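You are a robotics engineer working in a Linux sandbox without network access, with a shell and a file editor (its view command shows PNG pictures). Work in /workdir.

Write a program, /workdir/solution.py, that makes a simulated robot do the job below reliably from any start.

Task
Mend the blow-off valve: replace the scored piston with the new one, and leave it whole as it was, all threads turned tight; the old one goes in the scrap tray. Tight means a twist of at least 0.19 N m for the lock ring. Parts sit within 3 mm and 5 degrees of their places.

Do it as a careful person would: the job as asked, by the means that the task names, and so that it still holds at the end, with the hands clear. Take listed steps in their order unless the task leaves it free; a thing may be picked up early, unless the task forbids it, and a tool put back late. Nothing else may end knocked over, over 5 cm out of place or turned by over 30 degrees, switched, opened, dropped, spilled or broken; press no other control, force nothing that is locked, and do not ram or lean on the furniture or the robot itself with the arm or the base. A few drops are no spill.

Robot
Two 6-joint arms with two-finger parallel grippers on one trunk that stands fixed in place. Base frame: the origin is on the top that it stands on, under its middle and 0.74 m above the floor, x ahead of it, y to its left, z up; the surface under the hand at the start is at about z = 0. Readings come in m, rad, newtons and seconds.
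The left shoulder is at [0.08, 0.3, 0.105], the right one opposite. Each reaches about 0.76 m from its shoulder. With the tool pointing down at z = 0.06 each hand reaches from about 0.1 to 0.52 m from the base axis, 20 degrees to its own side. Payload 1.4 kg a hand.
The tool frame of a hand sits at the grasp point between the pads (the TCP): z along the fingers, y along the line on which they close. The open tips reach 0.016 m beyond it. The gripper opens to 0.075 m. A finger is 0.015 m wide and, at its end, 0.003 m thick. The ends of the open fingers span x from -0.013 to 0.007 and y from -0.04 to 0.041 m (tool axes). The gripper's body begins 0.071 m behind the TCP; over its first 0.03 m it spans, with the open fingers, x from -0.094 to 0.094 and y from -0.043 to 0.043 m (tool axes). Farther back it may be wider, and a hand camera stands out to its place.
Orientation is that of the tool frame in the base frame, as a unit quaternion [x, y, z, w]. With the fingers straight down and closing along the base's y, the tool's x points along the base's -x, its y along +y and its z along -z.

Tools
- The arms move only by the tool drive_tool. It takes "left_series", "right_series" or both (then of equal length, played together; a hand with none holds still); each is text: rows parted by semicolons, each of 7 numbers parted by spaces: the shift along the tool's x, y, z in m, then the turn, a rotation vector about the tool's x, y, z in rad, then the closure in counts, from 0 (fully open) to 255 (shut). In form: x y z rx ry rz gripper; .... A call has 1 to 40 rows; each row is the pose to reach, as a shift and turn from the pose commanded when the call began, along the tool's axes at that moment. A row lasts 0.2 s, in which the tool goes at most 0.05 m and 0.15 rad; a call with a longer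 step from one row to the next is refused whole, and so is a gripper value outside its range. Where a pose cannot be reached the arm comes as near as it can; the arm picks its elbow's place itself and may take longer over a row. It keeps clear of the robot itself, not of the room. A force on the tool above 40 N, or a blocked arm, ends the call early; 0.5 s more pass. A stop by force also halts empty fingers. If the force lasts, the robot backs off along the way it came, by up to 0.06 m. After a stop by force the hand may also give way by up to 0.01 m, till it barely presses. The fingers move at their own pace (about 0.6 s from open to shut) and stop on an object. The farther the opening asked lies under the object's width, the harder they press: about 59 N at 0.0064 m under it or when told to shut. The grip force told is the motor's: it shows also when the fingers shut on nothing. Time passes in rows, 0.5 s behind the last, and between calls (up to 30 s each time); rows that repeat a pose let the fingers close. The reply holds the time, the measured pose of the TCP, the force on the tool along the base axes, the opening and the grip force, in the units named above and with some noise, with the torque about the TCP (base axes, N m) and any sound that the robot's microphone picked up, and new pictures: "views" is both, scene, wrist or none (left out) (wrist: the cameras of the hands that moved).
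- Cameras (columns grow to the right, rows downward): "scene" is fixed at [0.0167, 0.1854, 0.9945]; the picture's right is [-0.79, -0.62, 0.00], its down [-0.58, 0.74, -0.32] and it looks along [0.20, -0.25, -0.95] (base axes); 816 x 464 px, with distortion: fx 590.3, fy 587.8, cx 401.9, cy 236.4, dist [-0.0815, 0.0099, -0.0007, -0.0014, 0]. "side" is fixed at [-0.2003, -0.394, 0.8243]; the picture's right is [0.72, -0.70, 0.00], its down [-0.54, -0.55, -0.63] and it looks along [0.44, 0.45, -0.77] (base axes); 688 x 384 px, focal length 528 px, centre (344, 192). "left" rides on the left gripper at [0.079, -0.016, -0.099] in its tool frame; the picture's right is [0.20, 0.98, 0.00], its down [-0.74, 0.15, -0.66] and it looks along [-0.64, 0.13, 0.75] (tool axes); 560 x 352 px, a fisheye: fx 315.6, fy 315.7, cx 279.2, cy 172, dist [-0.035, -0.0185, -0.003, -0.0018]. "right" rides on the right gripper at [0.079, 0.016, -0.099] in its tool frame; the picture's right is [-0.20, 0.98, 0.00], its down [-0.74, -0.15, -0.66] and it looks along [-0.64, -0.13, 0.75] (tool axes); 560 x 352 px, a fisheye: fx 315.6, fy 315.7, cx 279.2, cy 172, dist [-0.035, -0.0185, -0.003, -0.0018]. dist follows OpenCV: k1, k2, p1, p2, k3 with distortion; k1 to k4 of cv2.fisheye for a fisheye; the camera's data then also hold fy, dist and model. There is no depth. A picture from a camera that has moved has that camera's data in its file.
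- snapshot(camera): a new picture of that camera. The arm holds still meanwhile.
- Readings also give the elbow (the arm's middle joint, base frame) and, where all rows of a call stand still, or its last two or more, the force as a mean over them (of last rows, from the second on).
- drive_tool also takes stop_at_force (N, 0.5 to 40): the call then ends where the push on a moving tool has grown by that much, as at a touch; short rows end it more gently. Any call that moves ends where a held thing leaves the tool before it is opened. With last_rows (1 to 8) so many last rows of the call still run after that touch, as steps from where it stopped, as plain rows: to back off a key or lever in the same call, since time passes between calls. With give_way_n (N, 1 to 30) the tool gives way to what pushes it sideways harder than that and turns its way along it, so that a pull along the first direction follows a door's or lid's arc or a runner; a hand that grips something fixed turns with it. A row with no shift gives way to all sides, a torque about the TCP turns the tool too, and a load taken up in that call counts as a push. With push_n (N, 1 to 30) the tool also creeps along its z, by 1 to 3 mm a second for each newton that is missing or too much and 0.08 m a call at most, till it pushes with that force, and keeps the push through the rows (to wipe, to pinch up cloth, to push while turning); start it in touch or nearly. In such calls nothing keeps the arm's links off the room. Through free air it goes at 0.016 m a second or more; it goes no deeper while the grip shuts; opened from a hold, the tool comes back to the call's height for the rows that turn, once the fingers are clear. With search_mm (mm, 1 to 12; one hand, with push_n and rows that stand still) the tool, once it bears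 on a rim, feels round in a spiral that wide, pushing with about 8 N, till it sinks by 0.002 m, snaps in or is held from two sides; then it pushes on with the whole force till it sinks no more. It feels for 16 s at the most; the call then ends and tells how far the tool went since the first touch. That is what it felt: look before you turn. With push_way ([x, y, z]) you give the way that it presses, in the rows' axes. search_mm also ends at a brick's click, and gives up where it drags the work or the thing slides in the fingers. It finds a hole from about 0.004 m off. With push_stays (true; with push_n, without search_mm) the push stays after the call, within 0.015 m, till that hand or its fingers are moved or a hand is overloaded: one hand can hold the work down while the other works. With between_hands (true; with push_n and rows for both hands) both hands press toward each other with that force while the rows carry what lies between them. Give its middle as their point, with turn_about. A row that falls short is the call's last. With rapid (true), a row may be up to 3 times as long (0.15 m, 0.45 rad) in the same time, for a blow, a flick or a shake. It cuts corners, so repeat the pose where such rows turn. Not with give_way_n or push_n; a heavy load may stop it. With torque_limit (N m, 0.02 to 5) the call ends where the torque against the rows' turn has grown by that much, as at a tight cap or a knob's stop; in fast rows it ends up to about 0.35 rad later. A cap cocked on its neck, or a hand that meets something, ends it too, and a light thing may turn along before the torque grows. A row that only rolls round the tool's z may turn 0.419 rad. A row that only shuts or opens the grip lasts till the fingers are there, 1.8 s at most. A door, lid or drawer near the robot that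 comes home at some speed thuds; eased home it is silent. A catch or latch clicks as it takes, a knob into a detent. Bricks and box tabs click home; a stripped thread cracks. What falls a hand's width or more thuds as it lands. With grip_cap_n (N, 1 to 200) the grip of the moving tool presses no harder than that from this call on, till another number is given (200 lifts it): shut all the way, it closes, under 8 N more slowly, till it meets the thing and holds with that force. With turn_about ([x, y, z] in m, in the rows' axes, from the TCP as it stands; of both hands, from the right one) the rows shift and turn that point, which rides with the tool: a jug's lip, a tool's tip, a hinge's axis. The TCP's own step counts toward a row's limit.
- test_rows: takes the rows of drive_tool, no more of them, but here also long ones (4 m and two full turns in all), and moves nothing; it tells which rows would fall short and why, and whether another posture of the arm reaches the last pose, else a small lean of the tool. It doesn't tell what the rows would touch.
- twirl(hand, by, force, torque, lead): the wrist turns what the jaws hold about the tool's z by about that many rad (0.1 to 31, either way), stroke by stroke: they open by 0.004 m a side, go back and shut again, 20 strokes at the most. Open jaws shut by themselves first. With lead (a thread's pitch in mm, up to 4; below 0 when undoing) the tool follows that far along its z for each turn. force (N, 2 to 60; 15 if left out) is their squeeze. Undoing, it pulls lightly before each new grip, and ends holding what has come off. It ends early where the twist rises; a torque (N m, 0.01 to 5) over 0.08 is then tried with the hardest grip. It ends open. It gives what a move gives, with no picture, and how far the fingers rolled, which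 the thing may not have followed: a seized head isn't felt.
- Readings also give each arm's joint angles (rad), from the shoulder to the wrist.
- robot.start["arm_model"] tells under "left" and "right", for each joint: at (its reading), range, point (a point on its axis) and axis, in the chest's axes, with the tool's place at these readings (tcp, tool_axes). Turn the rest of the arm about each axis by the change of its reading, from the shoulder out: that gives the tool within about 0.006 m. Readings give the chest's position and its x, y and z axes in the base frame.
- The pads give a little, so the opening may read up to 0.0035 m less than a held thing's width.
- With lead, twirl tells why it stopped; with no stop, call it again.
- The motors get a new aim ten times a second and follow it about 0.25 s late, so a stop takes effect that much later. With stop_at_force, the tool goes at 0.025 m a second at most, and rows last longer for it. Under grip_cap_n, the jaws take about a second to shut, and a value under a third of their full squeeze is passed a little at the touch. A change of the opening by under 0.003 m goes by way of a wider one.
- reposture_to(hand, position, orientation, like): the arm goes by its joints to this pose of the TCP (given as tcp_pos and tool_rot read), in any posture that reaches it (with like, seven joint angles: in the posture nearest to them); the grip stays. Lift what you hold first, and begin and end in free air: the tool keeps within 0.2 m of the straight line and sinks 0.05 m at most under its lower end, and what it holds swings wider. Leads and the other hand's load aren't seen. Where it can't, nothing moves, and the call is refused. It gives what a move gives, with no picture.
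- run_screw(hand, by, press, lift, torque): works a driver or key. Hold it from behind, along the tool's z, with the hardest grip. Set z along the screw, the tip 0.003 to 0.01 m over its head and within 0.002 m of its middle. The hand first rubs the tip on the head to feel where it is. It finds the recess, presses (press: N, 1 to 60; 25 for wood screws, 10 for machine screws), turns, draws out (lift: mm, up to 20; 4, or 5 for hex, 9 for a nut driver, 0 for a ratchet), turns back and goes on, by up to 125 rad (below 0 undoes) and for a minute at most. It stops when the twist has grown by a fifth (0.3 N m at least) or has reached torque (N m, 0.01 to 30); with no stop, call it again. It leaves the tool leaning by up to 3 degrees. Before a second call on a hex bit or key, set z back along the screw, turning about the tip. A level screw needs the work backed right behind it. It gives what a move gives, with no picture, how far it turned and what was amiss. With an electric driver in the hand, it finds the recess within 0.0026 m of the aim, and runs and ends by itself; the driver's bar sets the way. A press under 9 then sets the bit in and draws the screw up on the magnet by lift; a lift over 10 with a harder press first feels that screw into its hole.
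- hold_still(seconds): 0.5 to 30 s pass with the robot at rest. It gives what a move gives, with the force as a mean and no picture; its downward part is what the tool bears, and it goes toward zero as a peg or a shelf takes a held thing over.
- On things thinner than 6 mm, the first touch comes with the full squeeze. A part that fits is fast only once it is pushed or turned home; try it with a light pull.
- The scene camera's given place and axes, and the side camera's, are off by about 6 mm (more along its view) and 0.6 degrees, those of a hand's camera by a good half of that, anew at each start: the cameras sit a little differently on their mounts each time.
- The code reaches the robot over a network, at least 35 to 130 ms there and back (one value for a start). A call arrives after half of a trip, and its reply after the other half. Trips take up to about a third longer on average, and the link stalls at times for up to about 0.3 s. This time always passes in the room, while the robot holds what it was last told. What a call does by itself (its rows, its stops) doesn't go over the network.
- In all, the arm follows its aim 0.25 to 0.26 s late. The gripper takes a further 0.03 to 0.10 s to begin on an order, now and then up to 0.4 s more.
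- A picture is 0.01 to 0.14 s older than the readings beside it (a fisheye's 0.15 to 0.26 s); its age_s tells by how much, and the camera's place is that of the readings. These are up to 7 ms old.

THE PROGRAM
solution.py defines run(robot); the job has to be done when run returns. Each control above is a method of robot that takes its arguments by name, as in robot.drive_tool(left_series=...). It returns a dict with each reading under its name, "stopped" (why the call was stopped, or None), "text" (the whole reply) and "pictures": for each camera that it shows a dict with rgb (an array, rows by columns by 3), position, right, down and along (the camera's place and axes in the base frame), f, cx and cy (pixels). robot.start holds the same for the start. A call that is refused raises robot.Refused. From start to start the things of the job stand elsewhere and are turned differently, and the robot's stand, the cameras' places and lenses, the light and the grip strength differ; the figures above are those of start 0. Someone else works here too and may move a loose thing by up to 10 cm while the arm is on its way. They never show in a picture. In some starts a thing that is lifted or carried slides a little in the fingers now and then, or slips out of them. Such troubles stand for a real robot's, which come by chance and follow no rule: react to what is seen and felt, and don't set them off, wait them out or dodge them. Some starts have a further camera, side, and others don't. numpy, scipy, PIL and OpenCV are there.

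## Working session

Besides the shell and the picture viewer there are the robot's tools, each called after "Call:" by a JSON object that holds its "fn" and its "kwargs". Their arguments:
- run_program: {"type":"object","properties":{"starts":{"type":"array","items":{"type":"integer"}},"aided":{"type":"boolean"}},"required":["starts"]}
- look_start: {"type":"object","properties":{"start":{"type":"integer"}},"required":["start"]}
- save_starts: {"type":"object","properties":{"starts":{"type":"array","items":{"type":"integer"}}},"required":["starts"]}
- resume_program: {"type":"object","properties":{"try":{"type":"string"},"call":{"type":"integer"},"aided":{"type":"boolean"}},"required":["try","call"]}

Start 0 reads:
time_s: 0.0
left_tcp_pos: [0.398, 0.2963, 0.1101]
left_tool_rot: [0.001, 1.0, -0.003, -0.01]
left_wrist_force: [0.2, -0.2, -1.3]
left_ft_torque: [0.03, -0.03, 0.0]
left_width: 0.075
left_finger_force: 0.0
left_joint angles: [0.007, 0.449, 0.0, 1.337, 1.375, 1.566, 0.005]
left_elbow: [0.1948, 0.2989, 0.3431]
right_tcp_pos: [0.3972, -0.2968, 0.1184]
right_tool_rot: [-0.001, 1.0, 0.002, -0.019]
right_wrist_force: [-0.3, 0.6, 0.3]
right_ft_torque: [-0.02, 0.0, 0.02]
right_width: 0.075
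right_finger_force: 0.1
right_joint angles: [0.007, 0.466, 0.0, 1.281, 1.433, 1.567, 0.005]
right_elbow: [0.1991, -0.299, 0.341]
chest position: [0.0001, -0.0, 0.1051]
chest axes: [[1.0, 0.0, 0.0], [0.0, 1.0, 0.0], [0.0, 0.0, 1.0]]
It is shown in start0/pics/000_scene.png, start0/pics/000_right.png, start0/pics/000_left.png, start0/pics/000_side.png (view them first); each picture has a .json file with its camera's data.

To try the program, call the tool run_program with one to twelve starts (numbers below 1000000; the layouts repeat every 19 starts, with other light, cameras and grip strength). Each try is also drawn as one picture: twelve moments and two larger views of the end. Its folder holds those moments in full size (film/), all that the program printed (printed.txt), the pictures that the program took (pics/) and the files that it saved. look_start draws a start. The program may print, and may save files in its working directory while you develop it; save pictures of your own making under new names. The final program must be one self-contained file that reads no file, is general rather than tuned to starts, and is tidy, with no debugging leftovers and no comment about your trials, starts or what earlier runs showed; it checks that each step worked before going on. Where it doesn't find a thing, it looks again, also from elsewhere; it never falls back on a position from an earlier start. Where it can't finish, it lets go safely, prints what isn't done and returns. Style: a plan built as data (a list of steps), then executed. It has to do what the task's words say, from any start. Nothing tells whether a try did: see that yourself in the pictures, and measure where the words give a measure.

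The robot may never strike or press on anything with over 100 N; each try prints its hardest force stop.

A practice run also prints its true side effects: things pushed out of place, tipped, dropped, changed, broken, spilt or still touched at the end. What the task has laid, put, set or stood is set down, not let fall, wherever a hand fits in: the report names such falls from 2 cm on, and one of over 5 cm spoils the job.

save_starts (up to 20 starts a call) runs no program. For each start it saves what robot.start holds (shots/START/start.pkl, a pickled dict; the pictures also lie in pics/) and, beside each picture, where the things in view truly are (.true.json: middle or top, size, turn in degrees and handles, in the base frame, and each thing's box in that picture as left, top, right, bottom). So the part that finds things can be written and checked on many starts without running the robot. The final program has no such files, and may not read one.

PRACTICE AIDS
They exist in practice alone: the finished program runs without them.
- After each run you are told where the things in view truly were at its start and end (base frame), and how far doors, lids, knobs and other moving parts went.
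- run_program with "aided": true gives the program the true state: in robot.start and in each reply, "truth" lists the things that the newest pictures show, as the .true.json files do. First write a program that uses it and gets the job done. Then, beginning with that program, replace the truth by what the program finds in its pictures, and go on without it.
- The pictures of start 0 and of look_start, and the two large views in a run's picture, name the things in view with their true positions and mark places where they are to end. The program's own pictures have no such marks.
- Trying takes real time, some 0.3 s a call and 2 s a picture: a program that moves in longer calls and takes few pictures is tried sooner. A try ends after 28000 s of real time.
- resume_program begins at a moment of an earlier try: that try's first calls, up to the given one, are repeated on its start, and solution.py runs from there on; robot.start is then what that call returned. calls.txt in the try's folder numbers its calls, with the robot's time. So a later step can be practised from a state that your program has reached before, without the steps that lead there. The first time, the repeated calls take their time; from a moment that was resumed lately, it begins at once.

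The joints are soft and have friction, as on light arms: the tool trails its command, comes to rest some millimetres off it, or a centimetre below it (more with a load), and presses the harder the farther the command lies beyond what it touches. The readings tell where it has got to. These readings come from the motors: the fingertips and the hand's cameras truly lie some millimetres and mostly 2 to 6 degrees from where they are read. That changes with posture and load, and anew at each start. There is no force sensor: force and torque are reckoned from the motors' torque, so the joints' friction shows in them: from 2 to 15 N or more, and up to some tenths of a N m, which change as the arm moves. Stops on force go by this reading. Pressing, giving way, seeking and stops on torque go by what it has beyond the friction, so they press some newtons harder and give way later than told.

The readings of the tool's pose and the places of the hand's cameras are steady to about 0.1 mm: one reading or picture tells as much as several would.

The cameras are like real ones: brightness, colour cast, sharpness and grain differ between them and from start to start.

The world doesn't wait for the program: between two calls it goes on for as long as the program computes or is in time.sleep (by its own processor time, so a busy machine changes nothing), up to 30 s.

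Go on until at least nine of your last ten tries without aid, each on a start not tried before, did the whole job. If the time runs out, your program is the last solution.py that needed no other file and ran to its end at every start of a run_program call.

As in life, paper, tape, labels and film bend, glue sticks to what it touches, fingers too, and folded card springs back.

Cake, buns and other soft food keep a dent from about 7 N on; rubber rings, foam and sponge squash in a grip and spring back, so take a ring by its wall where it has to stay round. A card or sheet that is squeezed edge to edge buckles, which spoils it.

```bash
cd /workdir && ls -laR . | head -60 && cat start0/pics/*.json
```

```text
.:
total 16
drwxr-xr-x  4 agent agent 4096 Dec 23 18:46 .
drwxr-xr-x 22 root  root  4096 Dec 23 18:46 ..
drwxr-xr-x  2 agent agent 4096 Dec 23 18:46 pics
drwxr-xr-x  3 agent agent 4096 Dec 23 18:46 start0

./pics:
total 8
drwxr-xr-x 2 agent agent 4096 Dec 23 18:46 .
drwxr-xr-x 4 agent agent 4096 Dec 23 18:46 ..

./start0:
total 12
drwxr-xr-x 3 agent agent 4096 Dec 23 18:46 .
drwxr-xr-x 4 agent agent 4096 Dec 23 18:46 ..
drwxr-xr-x 2 agent agent 4096 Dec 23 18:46 pics

./start0/pics:
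total 1488
drwxr-xr-x 2 agent agent   4096 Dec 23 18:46 .
drwxr-xr-x 3 agent agent   4096 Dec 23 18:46 ..
-rw-r--r-- 1 agent agent    275 Jan  1  1970 000_left.json
-rw-r--r-- 1 agent agent 222028 Jan  1  1970 000_left.png
-rw-r--r-- 1 agent agent    278 Jan  1  1970 000_right.json
-rw-r--r-- 1 agent agent 287538 Jan  1  1970 000_right.png
-rw-r--r-- 1 agent agent    279 Jan  1  1970 000_scene.json
-rw-r--r-- 1 agent agent 579356 Jan  1  1970 000_scene.png
-rw-r--r-- 1 agent agent    197 Jan  1  1970 000_side.json
-rw-r--r-- 1 agent agent 398959 Jan  1  1970 000_side.png
{"position": [0.3217, 0.2801, 0.2106], "right": [-0.2003, 0.9798, -0.0019], "down": [0.7519, 0.155, 0.6407], "along": [0.6281, 0.1268, -0.7677], "f": 315.6, "cx": 279.2, "cy": 172.0, "fy": 315.7, "dist": [-0.035, -0.0185, -0.003, -0.0018], "model": "fisheye", "age_s": 0.197}{"position": [0.3225, -0.2806, 0.2206], "right": [0.2031, 0.9792, -0.0041], "down": [0.7635, -0.1557, 0.6266], "along": [0.6129, -0.1304, -0.7793], "f": 315.6, "cx": 279.2, "cy": 172.0, "fy": 315.7, "dist": [-0.035, -0.0185, -0.003, -0.0018], "model": "fisheye", "age_s": 0.192}{"position": [0.0167, 0.1854, 0.9945], "right": [-0.7861, -0.6181, 0.0], "down": [-0.5849, 0.7439, -0.3233], "along": [0.1998, -0.2542, -0.9463], "f": 590.3, "cx": 401.9, "cy": 236.4, "fy": 587.8, "dist": [-0.0815, 0.0099, -0.0007, -0.0014, 0], "model": "radial", "age_s": 0.116}{"position": [-0.2003, -0.394, 0.8243], "right": [0.716, -0.6981, 0.0], "down": [-0.5406, -0.5546, -0.6326], "along": [0.4416, 0.453, -0.7745], "f": 527.5, "cx": 344.0, "cy": 192.0, "age_s": 0.079}
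```

View /workdir/start0/pics/000_scene.png

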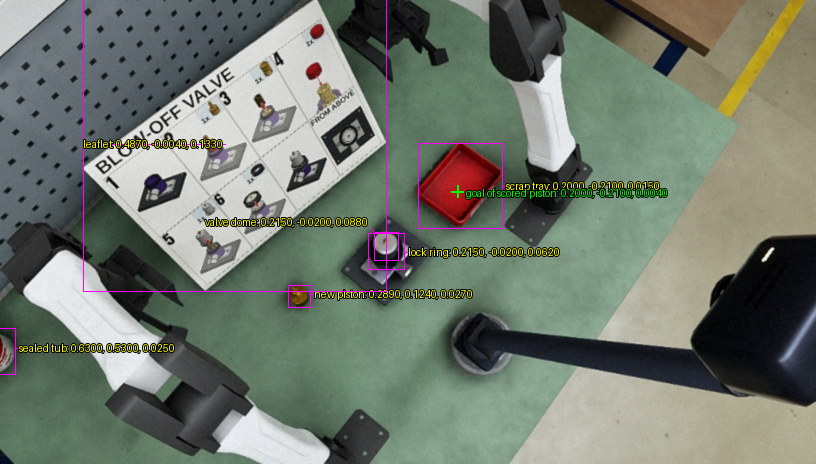

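View /workdir/start0/pics/000_right.png

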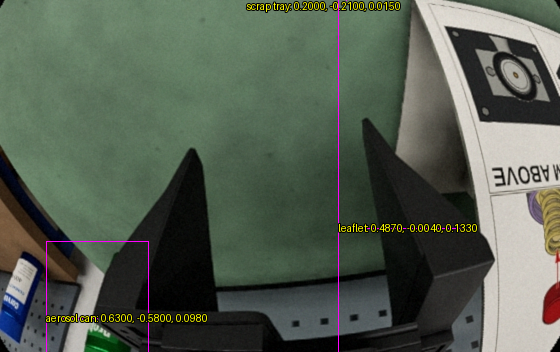

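View /workdir/start0/pics/000_left.png

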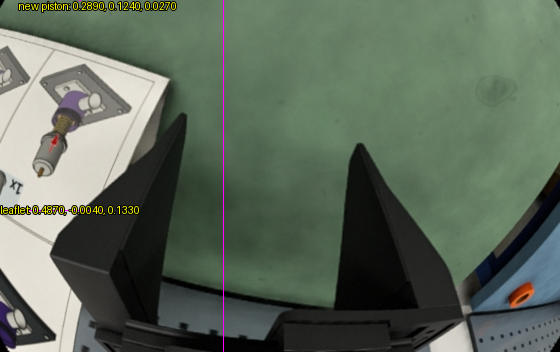

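View /workdir/start0/pics/000_side.png

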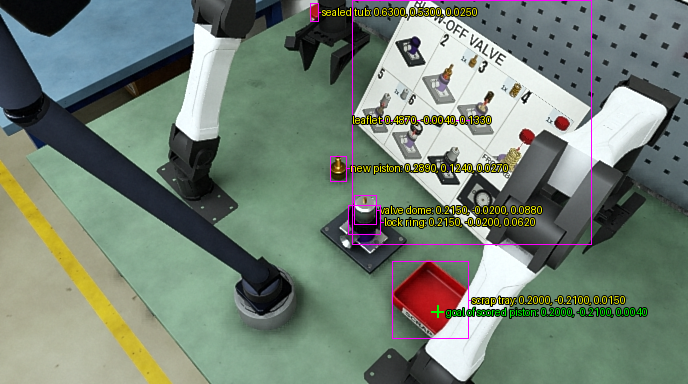

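Call:
{"fn": "save_starts", "kwargs": {"starts": [0,1,2,3,4,5,6,7,8,9,10,11,12,13,14,15,16,17,18]}}

```text
shots/0: start.pkl, pics/000_scene.true.json, pics/000_right.true.json, pics/000_left.true.json, pics/000_side.true.json
shots/1: start.pkl, pics/000_scene.true.json, pics/000_right.true.json, pics/000_left.true.json, pics/000_side.true.json
shots/2: start.pkl, pics/000_scene.true.json, pics/000_right.true.json, pics/000_left.true.json, pics/000_side.true.json
shots/3: start.pkl, pics/000_scene.true.json, pics/000_right.true.json, pics/000_left.true.json, pics/000_side.true.json
shots/4: start.pkl, pics/000_scene.true.json, pics/000_right.true.json, pics/000_left.true.json, pics/000_side.true.json
shots/5: start.pkl, pics/000_scene.true.json, pics/000_right.true.json, pics/000_left.true.json, pics/000_side.true.json
shots/6: start.pkl, pics/000_scene.true.json, pics/000_right.true.json, pics/000_left.true.json, pics/000_side.true.json
shots/7: start.pkl, pics/000_scene.true.json, pics/000_right.true.json, pics/000_left.true.json, pics/000_side.true.json
shots/8: start.pkl, pics/000_scene.true.json, pics/000_right.true.json, pics/000_left.true.json, pics/000_side.true.json
shots/9: start.pkl, pics/000_scene.true.json, pics/000_right.true.json, pics/000_left.true.json, pics/000_side.true.json
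shots/10: start.pkl, pics/000_scene.true.json, pics/000_right.true.json, pics/000_left.true.json, pics/000_side.true.json
shots/11: start.pkl, pics/000_scene.true.json, pics/000_right.true.json, pics/000_left.true.json, pics/000_side.true.json
shots/12: start.pkl, pics/000_scene.true.json, pics/000_right.true.json, pics/000_left.true.json, pics/000_side.true.json
shots/13: start.pkl, pics/000_scene.true.json, pics/000_right.true.json, pics/000_left.true.json, pics/000_side.true.json
shots/14: start.pkl, pics/000_scene.true.json, pics/000_right.true.json, pics/000_left.true.json, pics/000_side.true.json
shots/15: start.pkl, pics/000_scene.true.json, pics/000_right.true.json, pics/000_left.true.json, pics/000_side.true.json
shots/16: start.pkl, pics/000_scene.true.json, pics/000_right.true.json, pics/000_left.true.json, pics/000_side.true.json
shots/17: start.pkl, pics/000_scene.true.json, pics/000_right.true.json, pics/000_left.true.json, pics/000_side.true.json
shots/18: start.pkl, pics/000_scene.true.json, pics/000_right.true.json, pics/000_left.true.json, pics/000_side.true.json
```

```bash
cd /workdir && ls shots/0 shots/0/pics && cat shots/0/pics/000_scene.true.json; echo; python3 -c "
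import pickle
d=pickle.load(open('shots/0/start.pkl','rb'))
for k,v in d.items():
    if k=='pictures':
        for c,p in v.items(): print(c,{a:(b.shape if hasattr(b,'shape') else b) for a,b in p.items()})
    else: print(k,':',v)
"; nproc; free -g; python3 -c "import cv2,scipy,numpy,sys;print(cv2.__version__,scipy.__version__,numpy.__version__,sys.version)"; pip list 2>/dev/null
```

```text
shots/0:
pics
start.pkl

shots/0/pics:
000_left.json
000_left.png
000_left.true.json
000_right.json
000_right.png
000_right.true.json
000_scene.json
000_scene.png
000_scene.true.json
000_side.json
000_side.png
000_side.true.json
{"time_s": 0.0, "things": [{"name": "new piston", "centre": [0.289, 0.124, 0.027], "size": [0.032, 0.032, 0.054], "yaw": 101.0, "tilt": 0, "foot_top_z": [0.0, 0.054], "box": [288, 285, 310, 307]}, {"name": "valve dome", "centre": [0.215, -0.02, 0.088], "size": [0.045, 0.045, 0.063], "yaw": -90.0, "tilt": 0, "foot_top_z": [0.056, 0.119], "box": [374, 232, 398, 260]}, {"name": "lock ring", "centre": [0.215, -0.02, 0.062], "size": [0.058, 0.058, 0.02], "yaw": -90.0, "tilt": 0, "foot_top_z": [0.052, 0.072], "box": [368, 233, 404, 269]}, {"name": "scrap", "top": [0.2, -0.21, 0.004], "size": [0.124, 0.094], "yaw": -90.0}, {"name": "scrap tray", "centre": [0.2, -0.21, 0.015], "size": [0.13, 0.1, 0.03], "yaw": -90.0, "tilt": 0, "foot_top_z": [0.0, 0.03], "box": [418, 143, 502, 228]}, {"name": "leaflet", "centre": [0.487, -0.004, 0.133], "size": [0.42, 0.193, 0.265], "yaw": -99.0, "tilt": 0, "foot_top_z": [0.0, 0.265], "box": [83, -2, 386, 291]}, {"name": "sealed tub", "centre": [0.63, 0.53, 0.025], "size": [0.074, 0.074, 0.05], "yaw": -104.0, "tilt": 0, "foot_top_z": [0.0, 0.05], "box": [-26, 328, 15, 374]}, {"name": "aerosol can", "centre": [0.63, -0.58, 0.098], "size":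 [0.064, 0.064, 0.195], "yaw": -76.0, "tilt": 0, "foot_top_z": [0.0, 0.195]}]}
stopped : None
text : time_s: 0.0
left_tcp_pos: [0.398, 0.2963, 0.1101]
left_tool_rot: [0.001, 1.0, -0.003, -0.01]
left_wrist_force: [0.2, -0.2, -1.3]
left_ft_torque: [0.03, -0.03, 0.0]
left_width: 0.075
left_finger_force: 0.0
left_joint angles: [0.007, 0.449, 0.0, 1.337, 1.375, 1.566, 0.005]
left_elbow: [0.1948, 0.2989, 0.3431]
right_tcp_pos: [0.3972, -0.2968, 0.1184]
right_tool_rot: [-0.001, 1.0, 0.002, -0.019]
right_wrist_force: [-0.3, 0.6, 0.3]
right_ft_torque: [-0.02, 0.0, 0.02]
right_width: 0.075
right_finger_force: 0.1
right_joint angles: [0.007, 0.466, 0.0, 1.281, 1.433, 1.567, 0.005]
right_elbow: [0.1991, -0.299, 0.341]
chest position: [0.0001, -0.0, 0.1051]
chest axes: [[1.0, 0.0, 0.0], [0.0, 1.0, 0.0], [0.0, 0.0, 1.0]]
time_s : 0.0
left_tcp_pos : [0.398, 0.2963, 0.1101]
left_tool_rot : [0.001, 1.0, -0.003, -0.01]
left_wrist_force : [0.2, -0.2, -1.3]
left_ft_torque : [0.03, -0.03, 0.0]
left_width : 0.075
left_finger_force : 0.0
left_joint angles : [0.007, 0.449, 0.0, 1.337, 1.375, 1.566, 0.005]
left_elbow : [0.1948, 0.2989, 0.3431]
right_tcp_pos : [0.3972, -0.2968, 0.1184]
right_tool_rot : [-0.001, 1.0, 0.002, -0.019]
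right_wrist_force : [-0.3, 0.6, 0.3]
right_ft_torque : [-0.02, 0.0, 0.02]
right_width : 0.075
right_finger_force : 0.1
right_joint angles : [0.007, 0.466, 0.0, 1.281, 1.433, 1.567, 0.005]
right_elbow : [0.1991, -0.299, 0.341]
chest position : [0.0001, -0.0, 0.1051]
chest axes : [[1.0, 0.0, 0.0], [0.0, 1.0, 0.0], [0.0, 0.0, 1.0]]
scene {'position': (3,), 'right': (3,), 'down': (3,), 'along': (3,), 'f': 590.3, 'cx': 401.9, 'cy': 236.4, 'fy': 587.8, 'dist': (5,), 'model': 'radial', 'age_s': 0.116, 'rgb': (464, 816, 3)}
right {'position': (3,), 'right': (3,), 'down': (3,), 'along': (3,), 'f': 315.6, 'cx': 279.2, 'cy': 172.0, 'fy': 315.7, 'dist': (4,), 'model': 'fisheye', 'age_s': 0.192, 'rgb': (352, 560, 3)}
left {'position': (3,), 'right': (3,), 'down': (3,), 'along': (3,), 'f': 315.6, 'cx': 279.2, 'cy': 172.0, 'fy': 315.7, 'dist': (4,), 'model': 'fisheye', 'age_s': 0.197, 'rgb': (352, 560, 3)}
side {'position': (3,), 'right': (3,), 'down': (3,), 'along': (3,), 'f': 527.5, 'cx': 344.0, 'cy': 192.0, 'age_s': 0.079, 'rgb': (384, 688, 3)}
arm_model : {'left': {'at': [0.0075, 0.4489, 0.0, 1.33657, 1.37584, 1.56469, 0.00611], 'range': [[-2.58309, 3.01942], [-1.53589, 2.05949], [0.0, 0.0], [0.03491, 3.05433], [-1.53589, 1.53589], [0.03491, 3.10669], [-2.05949, 2.05949]], 'point': [[0.06, 0.3, -0.0409], [0.08, 0.2998, 0.0], [0.08, 0.2998, 0.0], [0.1946, 0.299, 0.2379], [0.4467, 0.2971, 0.2443], [0.4847, 0.2968, 0.1696], [0.4446, 0.2969, 0.1351]], 'axis': [[0.0, 0.0, -1.0], [0.0075, 1.0, 0.0], [0.0, 0.0, 0.0], [0.0075, 1.0, 0.0], [0.0075, 1.0, 0.0], [0.9998, -0.0075, -0.0197], [0.0197, 0.0059, 0.9998]], 'slides': [False, False, False, False, False, False, False], 'tcp': [0.398, 0.2962, 0.005], 'tool_axes': [[-0.9998, 0.0014, 0.0197], [0.0013, 1.0, -0.0059], [-0.0197, -0.0059, -0.9998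]]}, 'right': {'at': [0.00646, 0.466, 0.0, 1.28142, 1.43257, 1.56643, 0.00541], 'range': [[-2.58309, 3.01942], [-1.53589, 2.05949], [0.0, 0.0], [0.03491, 3.05433], [-1.53589, 1.53589], [0.03491, 3.10669], [-2.05949, 2.05949]], 'point': [[0.06, -0.3, -0.0409], [0.08, -0.2998, 0.0], [0.08, -0.2998, 0.0], [0.1986, -0.2991, 0.2359], [0.4504, -0.2974, 0.2519], [0.487, -0.2972, 0.1764], [0.4461, -0.2974, 0.1427]], 'axis': [[0.0, 0.0, 1.0], [-0.0065, 1.0, 0.0], [0.0, 0.0, 0.0], [-0.0065, 1.0, 0.0], [-0.0065, 1.0, 0.0], [-0.9992, -0.0065, 0.0385], [-0.0386, 0.004, -0.9992]], 'slides': [False, False, False, False, False, False, False], 'tcp': [0.3971, -0.2969, 0.0135], 'tool_axes': [[-0.9993, -0.001, 0.0386], [-0.0009, 1.0, 0.0041], [-0.0386, 0.004, -0.9992]]}}
2
               total        used        free      shared  buff/cache   available
Mem:               3           0           3           0           0           3
Swap:              0           0           0
4.12.0 1.16.1 2.3.5 3.13.15 (main, Aug  5 2026, 12:25:43) [GCC 15.3.0]
```

View /workdir/shots/0/pics/000_scene.png

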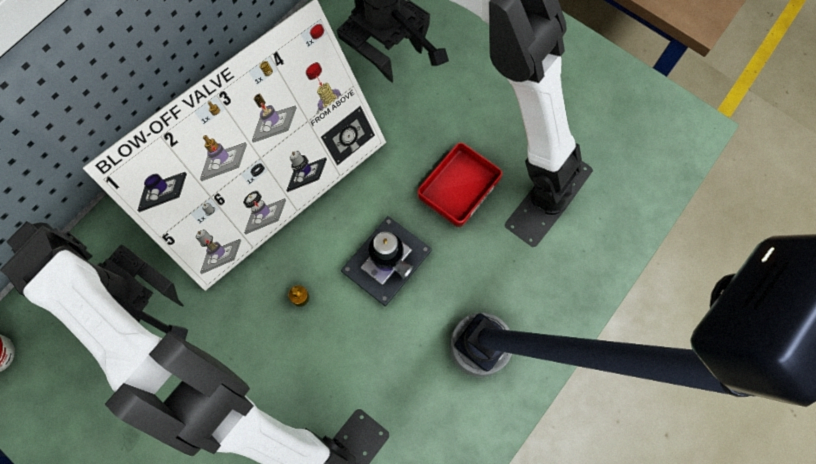

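```bash
cd /workdir && mkdir -p v && python3 -c "
import json,pickle,cv2,numpy as np
for s in range(19):
    d=pickle.load(open(f'shots/{s}/start.pkl','rb'))
    t=json.load(open(f'shots/{s}/pics/000_scene.true.json'))['things']
    print(s, list(d['pictures']), d['pictures']['scene']['rgb'].shape, d['left_tcp_pos'], d['right_tcp_pos'], d['pictures']['scene']['position'], d['chest position'])
    for x in t:
        print('   ',x['name'],x.get('centre',x.get('top')),x['size'],x['yaw'])
"

```

```text
0 ['scene', 'right', 'left', 'side'] (464, 816, 3) [0.398, 0.2963, 0.1101] [0.3972, -0.2968, 0.1184] [0.0167 0.1854 0.9945] [0.0001, -0.0, 0.1051]
    new piston [0.289, 0.124, 0.027] [0.032, 0.032, 0.054] 101.0
    valve dome [0.215, -0.02, 0.088] [0.045, 0.045, 0.063] -90.0
    lock ring [0.215, -0.02, 0.062] [0.058, 0.058, 0.02] -90.0
    scrap [0.2, -0.21, 0.004] [0.124, 0.094] -90.0
    scrap tray [0.2, -0.21, 0.015] [0.13, 0.1, 0.03] -90.0
    leaflet [0.487, -0.004, 0.133] [0.42, 0.193, 0.265] -99.0
    sealed tub [0.63, 0.53, 0.025] [0.074, 0.074, 0.05] -104.0
    aerosol can [0.63, -0.58, 0.098] [0.064, 0.064, 0.195] -76.0
1 ['scene', 'right', 'left', 'side'] (464, 816, 3) [0.3058, 0.2964, 0.1138] [0.3974, -0.2965, 0.1179] [ 0.0526 -0.0162  1.0442] [0.0001, -0.0, 0.1051]
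    new piston [0.161, 0.202, 0.027] [0.032, 0.032, 0.054] 36.0
    valve dome [0.165, 0.08, 0.088] [0.045, 0.045, 0.063] -90.0
    lock ring [0.165, 0.08, 0.062] [0.058, 0.058, 0.02] -90.0
    scrap [0.15, -0.11, 0.004] [0.124, 0.094] -90.0
    leaflet [0.405, 0.095, 0.133] [0.42, 0.193, 0.265] -95.0
    aerosol can [0.58, -0.48, 0.098] [0.064, 0.064, 0.195] -76.0
    scrap tray [0.15, -0.11, 0.015] [0.13, 0.1, 0.03] -90.0
    sealed tub [0.58, 0.63, 0.025] [0.074, 0.074, 0.05] -104.0
2 ['scene', 'right', 'left', 'side'] (464, 816, 3) [0.3985, 0.2992, 0.1099] [0.3971, -0.2965, 0.1181] [-0.0994 -0.0318  0.9919] [0.0001, -0.0001, 0.105]
    new piston [0.199, 0.097, 0.027] [0.032, 0.032, 0.054] -77.0
    valve dome [0.215, -0.02, 0.088] [0.045, 0.045, 0.063] -90.0
    lock ring [0.215, -0.02, 0.062] [0.058, 0.058, 0.02] -90.0
    scrap [0.2, -0.21, 0.004] [0.124, 0.094] -90.0
    scrap tray [0.2, -0.21, 0.015] [0.13, 0.1, 0.03] -90.0
    leaflet [0.412, 0.019, 0.133] [0.42, 0.193, 0.265] -89.0
    sealed tub [0.63, 0.53, 0.025] [0.074, 0.074, 0.05] -104.0
    aerosol can [0.63, -0.58, 0.098] [0.064, 0.064, 0.195] -76.0
3 ['scene', 'right', 'left', 'side'] (464, 816, 3) [0.3974, 0.2965, 0.1037] [0.3973, -0.2969, 0.1187] [-0.0374  0.1276  0.94  ] [-0.0001, -0.0, 0.1051]
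    new piston [0.3, 0.238, 0.027] [0.032, 0.032, 0.054] -85.0
    valve dome [0.315, 0.03, 0.088] [0.045, 0.045, 0.063] -90.0
    lock ring [0.315, 0.03, 0.062] [0.058, 0.058, 0.02] -90.0
    scrap [0.3, -0.16, 0.004] [0.124, 0.094] -90.0
    scrap tray [0.3, -0.16, 0.015] [0.13, 0.1, 0.03] -90.0
    leaflet [0.529, 0.032, 0.133] [0.42, 0.193, 0.265] -94.0
    aerosol can [0.73, -0.53, 0.098] [0.064, 0.064, 0.195] -76.0
    sealed tub [0.73, 0.58, 0.025] [0.074, 0.074, 0.05] -104.0
4 ['scene', 'right', 'left', 'side'] (464, 816, 3) [0.3031, 0.2972, 0.1434] [0.3965, -0.2971, 0.1228] [-0.0403 -0.0849  0.9718] [-0.0001, 0.0001, 0.1051]
    new piston [0.23, 0.165, 0.027] [0.032, 0.032, 0.054] -103.0
    valve dome [0.265, 0.03, 0.088] [0.045, 0.045, 0.063] -90.0
    lock ring [0.265, 0.03, 0.062] [0.058, 0.058, 0.02] -90.0
    scrap [0.25, -0.16, 0.004] [0.124, 0.094] -90.0
    scrap tray [0.25, -0.16, 0.015] [0.13, 0.1, 0.03] -90.0
    leaflet [0.492, 0.149, 0.133] [0.42, 0.193, 0.265] -76.0
    aerosol can [0.68, -0.53, 0.098] [0.064, 0.064, 0.195] -76.0
5 ['scene', 'right', 'left', 'side'] (464, 816, 3) [0.3987, 0.2966, 0.1095] [0.3955, -0.2965, 0.1196] [-0.0107  0.0182  1.0553] [-0.0, 0.0001, 0.1049]
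    new piston [0.143, 0.118, 0.027] [0.032, 0.032, 0.054] -168.0
    valve dome [0.265, 0.13, 0.088] [0.045, 0.045, 0.063] -90.0
    lock ring [0.265, 0.13, 0.062] [0.058, 0.058, 0.02] -90.0
    scrap [0.25, -0.06, 0.004] [0.124, 0.094] -90.0
    leaflet [0.531, 0.139, 0.133] [0.42, 0.193, 0.265] -88.0
    scrap tray [0.25, -0.06, 0.015] [0.13, 0.1, 0.03] -90.0
    aerosol can [0.68, -0.43, 0.098] [0.064, 0.064, 0.195] -76.0
6 ['scene', 'right', 'left', 'side'] (464, 816, 3) [0.3973, 0.2967, 0.1226] [0.3976, -0.2966, 0.1181] [-0.0408 -0.2779  0.9812] [0.0001, -0.0, 0.105]
    new piston [0.149, 0.136, 0.027] [0.032, 0.032, 0.054] -44.0
    valve dome [0.215, 0.03, 0.088] [0.045, 0.045, 0.063] -90.0
    lock ring [0.215, 0.03, 0.062] [0.058, 0.058, 0.02] -90.0
    scrap [0.2, -0.16, 0.004] [0.124, 0.094] -90.0
    scrap tray [0.2, -0.16, 0.015] [0.13, 0.1, 0.03] -90.0
    leaflet [0.494, 0.047, 0.133] [0.42, 0.193, 0.265] -90.0
    aerosol can [0.63, -0.53, 0.098] [0.064, 0.064, 0.195] -76.0
    sealed tub [0.63, 0.58, 0.025] [0.074, 0.074, 0.05] -104.0
7 ['scene', 'right', 'left', 'side'] (464, 816, 3) [0.3958, 0.2966, 0.1099] [0.3968, -0.2966, 0.1182] [ 0.0235 -0.1283  1.0242] [-0.0, 0.0001, 0.105]
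    new piston [0.408, 0.214, 0.027] [0.032, 0.032, 0.054] -144.0
    valve dome [0.315, 0.13, 0.088] [0.045, 0.045, 0.063] -90.0
    lock ring [0.315, 0.13, 0.062] [0.058, 0.058, 0.02] -90.0
    scrap [0.3, -0.06, 0.004] [0.124, 0.094] -90.0
    leaflet [0.585, 0.181, 0.133] [0.42, 0.193, 0.265] -94.0
    scrap tray [0.3, -0.06, 0.015] [0.13, 0.1, 0.03] -90.0
    aerosol can [0.73, -0.43, 0.098] [0.064, 0.064, 0.195] -76.0
8 ['scene', 'right', 'left', 'side'] (464, 816, 3) [0.398, 0.2964, 0.1154] [0.3968, -0.2968, 0.1234] [0.0899 0.0043 1.0252] [0.0001, 0.0, 0.105]
    new piston [0.363, 0.029, 0.027] [0.032, 0.032, 0.054] -30.0
    valve dome [0.265, 0.08, 0.088] [0.045, 0.045, 0.063] -90.0
    lock ring [0.265, 0.08, 0.062] [0.058, 0.058, 0.02] -90.0
    scrap [0.25, -0.11, 0.004] [0.124, 0.094] -90.0
    leaflet [0.532, 0.154, 0.133] [0.42, 0.193, 0.265] -83.0
    scrap tray [0.25, -0.11, 0.015] [0.13, 0.1, 0.03] -90.0
    aerosol can [0.68, -0.48, 0.098] [0.064, 0.064, 0.195] -76.0
    sealed tub [0.68, 0.63, 0.025] [0.074, 0.074, 0.05] -104.0
9 ['scene', 'right', 'left', 'side'] (464, 816, 3) [0.3962, 0.2966, 0.1132] [0.3973, -0.2967, 0.1176] [-0.1897  0.1573  1.2866] [-0.0003, -0.0001, 0.1051]
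    new piston [0.328, 0.117, 0.027] [0.032, 0.032, 0.054] -143.0
    valve dome [0.315, -0.07, 0.088] [0.045, 0.045, 0.063] -90.0
    lock ring [0.315, -0.07, 0.062] [0.058, 0.058, 0.02] -90.0
    scrap [0.3, -0.26, 0.004] [0.124, 0.094] -90.0
    scrap tray [0.3, -0.26, 0.015] [0.13, 0.1, 0.03] -90.0
    leaflet [0.541, -0.071, 0.133] [0.42, 0.193, 0.265] -86.0
    sealed tub [0.73, 0.48, 0.025] [0.074, 0.074, 0.05] -104.0
10 ['scene', 'right', 'left', 'side'] (464, 816, 3) [0.3984, 0.2968, 0.1148] [0.3953, -0.2956, 0.1235] [-0.0695 -0.1042  1.0221] [-0.0002, -0.0, 0.105]
    new piston [0.14, 0.243, 0.027] [0.032, 0.032, 0.054] 153.0
    valve dome [0.315, 0.08, 0.088] [0.045, 0.045, 0.063] -90.0
    lock ring [0.315, 0.08, 0.062] [0.058, 0.058, 0.02] -90.0
    scrap [0.3, -0.11, 0.004] [0.124, 0.094] -90.0
    scrap tray [0.3, -0.11, 0.015] [0.13, 0.1, 0.03] -90.0
    leaflet [0.544, 0.092, 0.133] [0.42, 0.193, 0.265] -95.0
    aerosol can [0.73, -0.48, 0.098] [0.064, 0.064, 0.195] -76.0
11 ['scene', 'right', 'left', 'side'] (464, 816, 3) [0.3968, 0.2964, 0.1142] [0.3951, -0.2965, 0.1226] [-0.0568 -0.0162  1.0814] [0.0, -0.0001, 0.1049]
    new piston [0.12, 0.151, 0.027] [0.032, 0.032, 0.054] -87.0
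    valve dome [0.315, 0.08, 0.088] [0.045, 0.045, 0.063] -90.0
    lock ring [0.315, 0.08, 0.062] [0.058, 0.058, 0.02] -90.0
    scrap [0.3, -0.11, 0.004] [0.124, 0.094] -90.0
    leaflet [0.556, 0.156, 0.133] [0.42, 0.193, 0.265] -94.0
    scrap tray [0.3, -0.11, 0.015] [0.13, 0.1, 0.03] -90.0
    aerosol can [0.73, -0.48, 0.098] [0.064, 0.064, 0.195] -76.0
12 ['scene', 'right', 'left', 'side'] (464, 816, 3) [0.3948, 0.2966, 0.1106] [0.3973, -0.297, 0.1183] [ 0.1476 -0.0081  0.9894] [-0.0001, -0.0001, 0.1051]
    new piston [0.401, 0.213, 0.027] [0.032, 0.032, 0.054] 136.0
    valve dome [0.315, 0.03, 0.088] [0.045, 0.045, 0.063] -90.0
    lock ring [0.315, 0.03, 0.062] [0.058, 0.058, 0.02] -90.0
    scrap [0.3, -0.16, 0.004] [0.124, 0.094] -90.0
    scrap tray [0.3, -0.16, 0.015] [0.13, 0.1, 0.03] -90.0
    leaflet [0.573, 0.096, 0.133] [0.42, 0.193, 0.265] -85.0
    aerosol can [0.73, -0.53, 0.098] [0.064, 0.064, 0.195] -76.0
    sealed tub [0.73, 0.58, 0.025] [0.074, 0.074, 0.05] -104.0
13 ['scene', 'right', 'left', 'side'] (464, 816, 3) [0.3061, 0.2966, 0.1188] [0.3959, -0.2971, 0.1234] [-0.0613 -0.1173  1.027 ] [0.0, 0.0001, 0.105]
    new piston [0.102, -0.018, 0.027] [0.032, 0.032, 0.054] -1.0
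    valve dome [0.215, 0.08, 0.088] [0.045, 0.045, 0.063] -90.0
    lock ring [0.215, 0.08, 0.062] [0.058, 0.058, 0.02] -90.0
    scrap [0.2, -0.11, 0.004] [0.124, 0.094] -90.0
    leaflet [0.469, 0.131, 0.133] [0.42, 0.193, 0.265] -76.0
    scrap tray [0.2, -0.11, 0.015] [0.13, 0.1, 0.03] -90.0
    aerosol can [0.63, -0.48, 0.098] [0.064, 0.064, 0.195] -76.0
14 ['scene', 'right', 'left', 'side'] (464, 816, 3) [0.3964, 0.2968, 0.1239] [0.3988, -0.2963, 0.1275] [ 0.0454 -0.0101  1.0694] [-0.0001, -0.0001, 0.105]
    new piston [0.182, 0.112, 0.027] [0.032, 0.032, 0.054] -13.0
    valve dome [0.265, -0.02, 0.088] [0.045, 0.045, 0.063] -90.0
    lock ring [0.265, -0.02, 0.062] [0.058, 0.058, 0.02] -90.0
    scrap [0.25, -0.21, 0.004] [0.124, 0.094] -90.0
    leaflet [0.498, -0.154, 0.133] [0.42, 0.193, 0.265] -80.0
    scrap tray [0.25, -0.21, 0.015] [0.13, 0.1, 0.03] -90.0
    sealed tub [0.68, 0.53, 0.025] [0.074, 0.074, 0.05] -104.0
    aerosol can [0.68, -0.58, 0.098] [0.064, 0.064, 0.195] -76.0
15 ['scene', 'right', 'left', 'side'] (464, 816, 3) [0.3973, 0.2967, 0.102] [0.3978, -0.2967, 0.118] [-0.0346  0.0857  1.0103] [-0.0, -0.0001, 0.105]
    new piston [0.158, 0.195, 0.027] [0.032, 0.032, 0.054] 27.0
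    valve dome [0.215, 0.08, 0.088] [0.045, 0.045, 0.063] -90.0
    lock ring [0.215, 0.08, 0.062] [0.058, 0.058, 0.02] -90.0
    scrap [0.2, -0.11, 0.004] [0.124, 0.094] -90.0
    leaflet [0.478, 0.054, 0.133] [0.42, 0.193, 0.265] -106.0
    scrap tray [0.2, -0.11, 0.015] [0.13, 0.1, 0.03] -90.0
    aerosol can [0.63, -0.48, 0.098] [0.064, 0.064, 0.195] -76.0
    sealed tub [0.63, 0.63, 0.025] [0.074, 0.074, 0.05] -104.0
16 ['scene', 'right', 'left', 'side'] (464, 816, 3) [0.3969, 0.2969, 0.1184] [0.3993, -0.2966, 0.1258] [ 0.0521 -0.0166  1.0017] [0.0001, 0.0001, 0.105]
    new piston [0.333, 0.179, 0.027] [0.032, 0.032, 0.054] -119.0
    valve dome [0.315, -0.07, 0.088] [0.045, 0.045, 0.063] -90.0
    lock ring [0.315, -0.07, 0.062] [0.058, 0.058, 0.02] -90.0
    scrap [0.3, -0.26, 0.004] [0.124, 0.094] -90.0
    scrap tray [0.3, -0.26, 0.015] [0.13, 0.1, 0.03] -90.0
    leaflet [0.56, -0.151, 0.133] [0.42, 0.193, 0.265] -101.0
    sealed tub [0.73, 0.48, 0.025] [0.074, 0.074, 0.05] -104.0
17 ['scene', 'right', 'left', 'side'] (464, 816, 3) [0.3979, 0.2963, 0.1094] [0.3977, -0.2973, 0.1177] [-0.0865  0.07    0.961 ] [0.0001, -0.0001, 0.1051]
    new piston [0.22, 0.021, 0.027] [0.032, 0.032, 0.054] -80.0
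    valve dome [0.315, 0.08, 0.088] [0.045, 0.045, 0.063] -90.0
    lock ring [0.315, 0.08, 0.062] [0.058, 0.058, 0.02] -90.0
    scrap [0.3, -0.11, 0.004] [0.124, 0.094] -90.0
    scrap tray [0.3, -0.11, 0.015] [0.13, 0.1, 0.03] -90.0
    leaflet [0.58, 0.058, 0.133] [0.42, 0.193, 0.265] -93.0
    aerosol can [0.73, -0.48, 0.098] [0.064, 0.064, 0.195] -76.0
18 ['scene', 'right', 'left', 'side'] (464, 816, 3) [0.3051, 0.2966, 0.1286] [0.3978, -0.2964, 0.1182] [-0.0627 -0.2043  0.9803] [-0.0001, 0.0, 0.105]
    new piston [0.261, 0.246, 0.027] [0.032, 0.032, 0.054] 80.0
    valve dome [0.215, 0.13, 0.088] [0.045, 0.045, 0.063] -90.0
    lock ring [0.215, 0.13, 0.062] [0.058, 0.058, 0.02] -90.0
    scrap [0.2, -0.06, 0.004] [0.124, 0.094] -90.0
    leaflet [0.461, 0.195, 0.133] [0.42, 0.193, 0.265] -80.0
    aerosol can [0.63, -0.43, 0.098] [0.064, 0.064, 0.195] -76.0
    scrap tray [0.2, -0.06, 0.015] [0.13, 0.1, 0.03] -90.0
```

```bash
cd /workdir && python3 -c "
import json,pickle,cv2,numpy as np
ims=[]
for s in range(19):
    im=cv2.imread(f'shots/{s}/pics/000_scene.png'); im=cv2.resize(im,(510,290),interpolation=cv2.INTER_AREA)
    cv2.putText(im,str(s),(5,25),0,0.9,(0,255,255),2); ims.append(im)
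ims.append(ims[0]*0)
cv2.imwrite('v/all.png',np.vstack([np.hstack(ims[i:i+4]) for i in range(0,20,4)]))
im=cv2.imread('shots/0/pics/000_scene.png')
M=cv2.getPerspectiveTransform(np.float32([[83,166],[319,-2],[386,143],[205,291]]),np.float32([[0,0],[1400,0],[1400,1000],[0,1000]]))
cv2.imwrite('v/leaf.png',cv2.warpPerspective(im,M,(1400,1000),flags=cv2.INTER_CUBIC))
"

```

```text
(no output)
```

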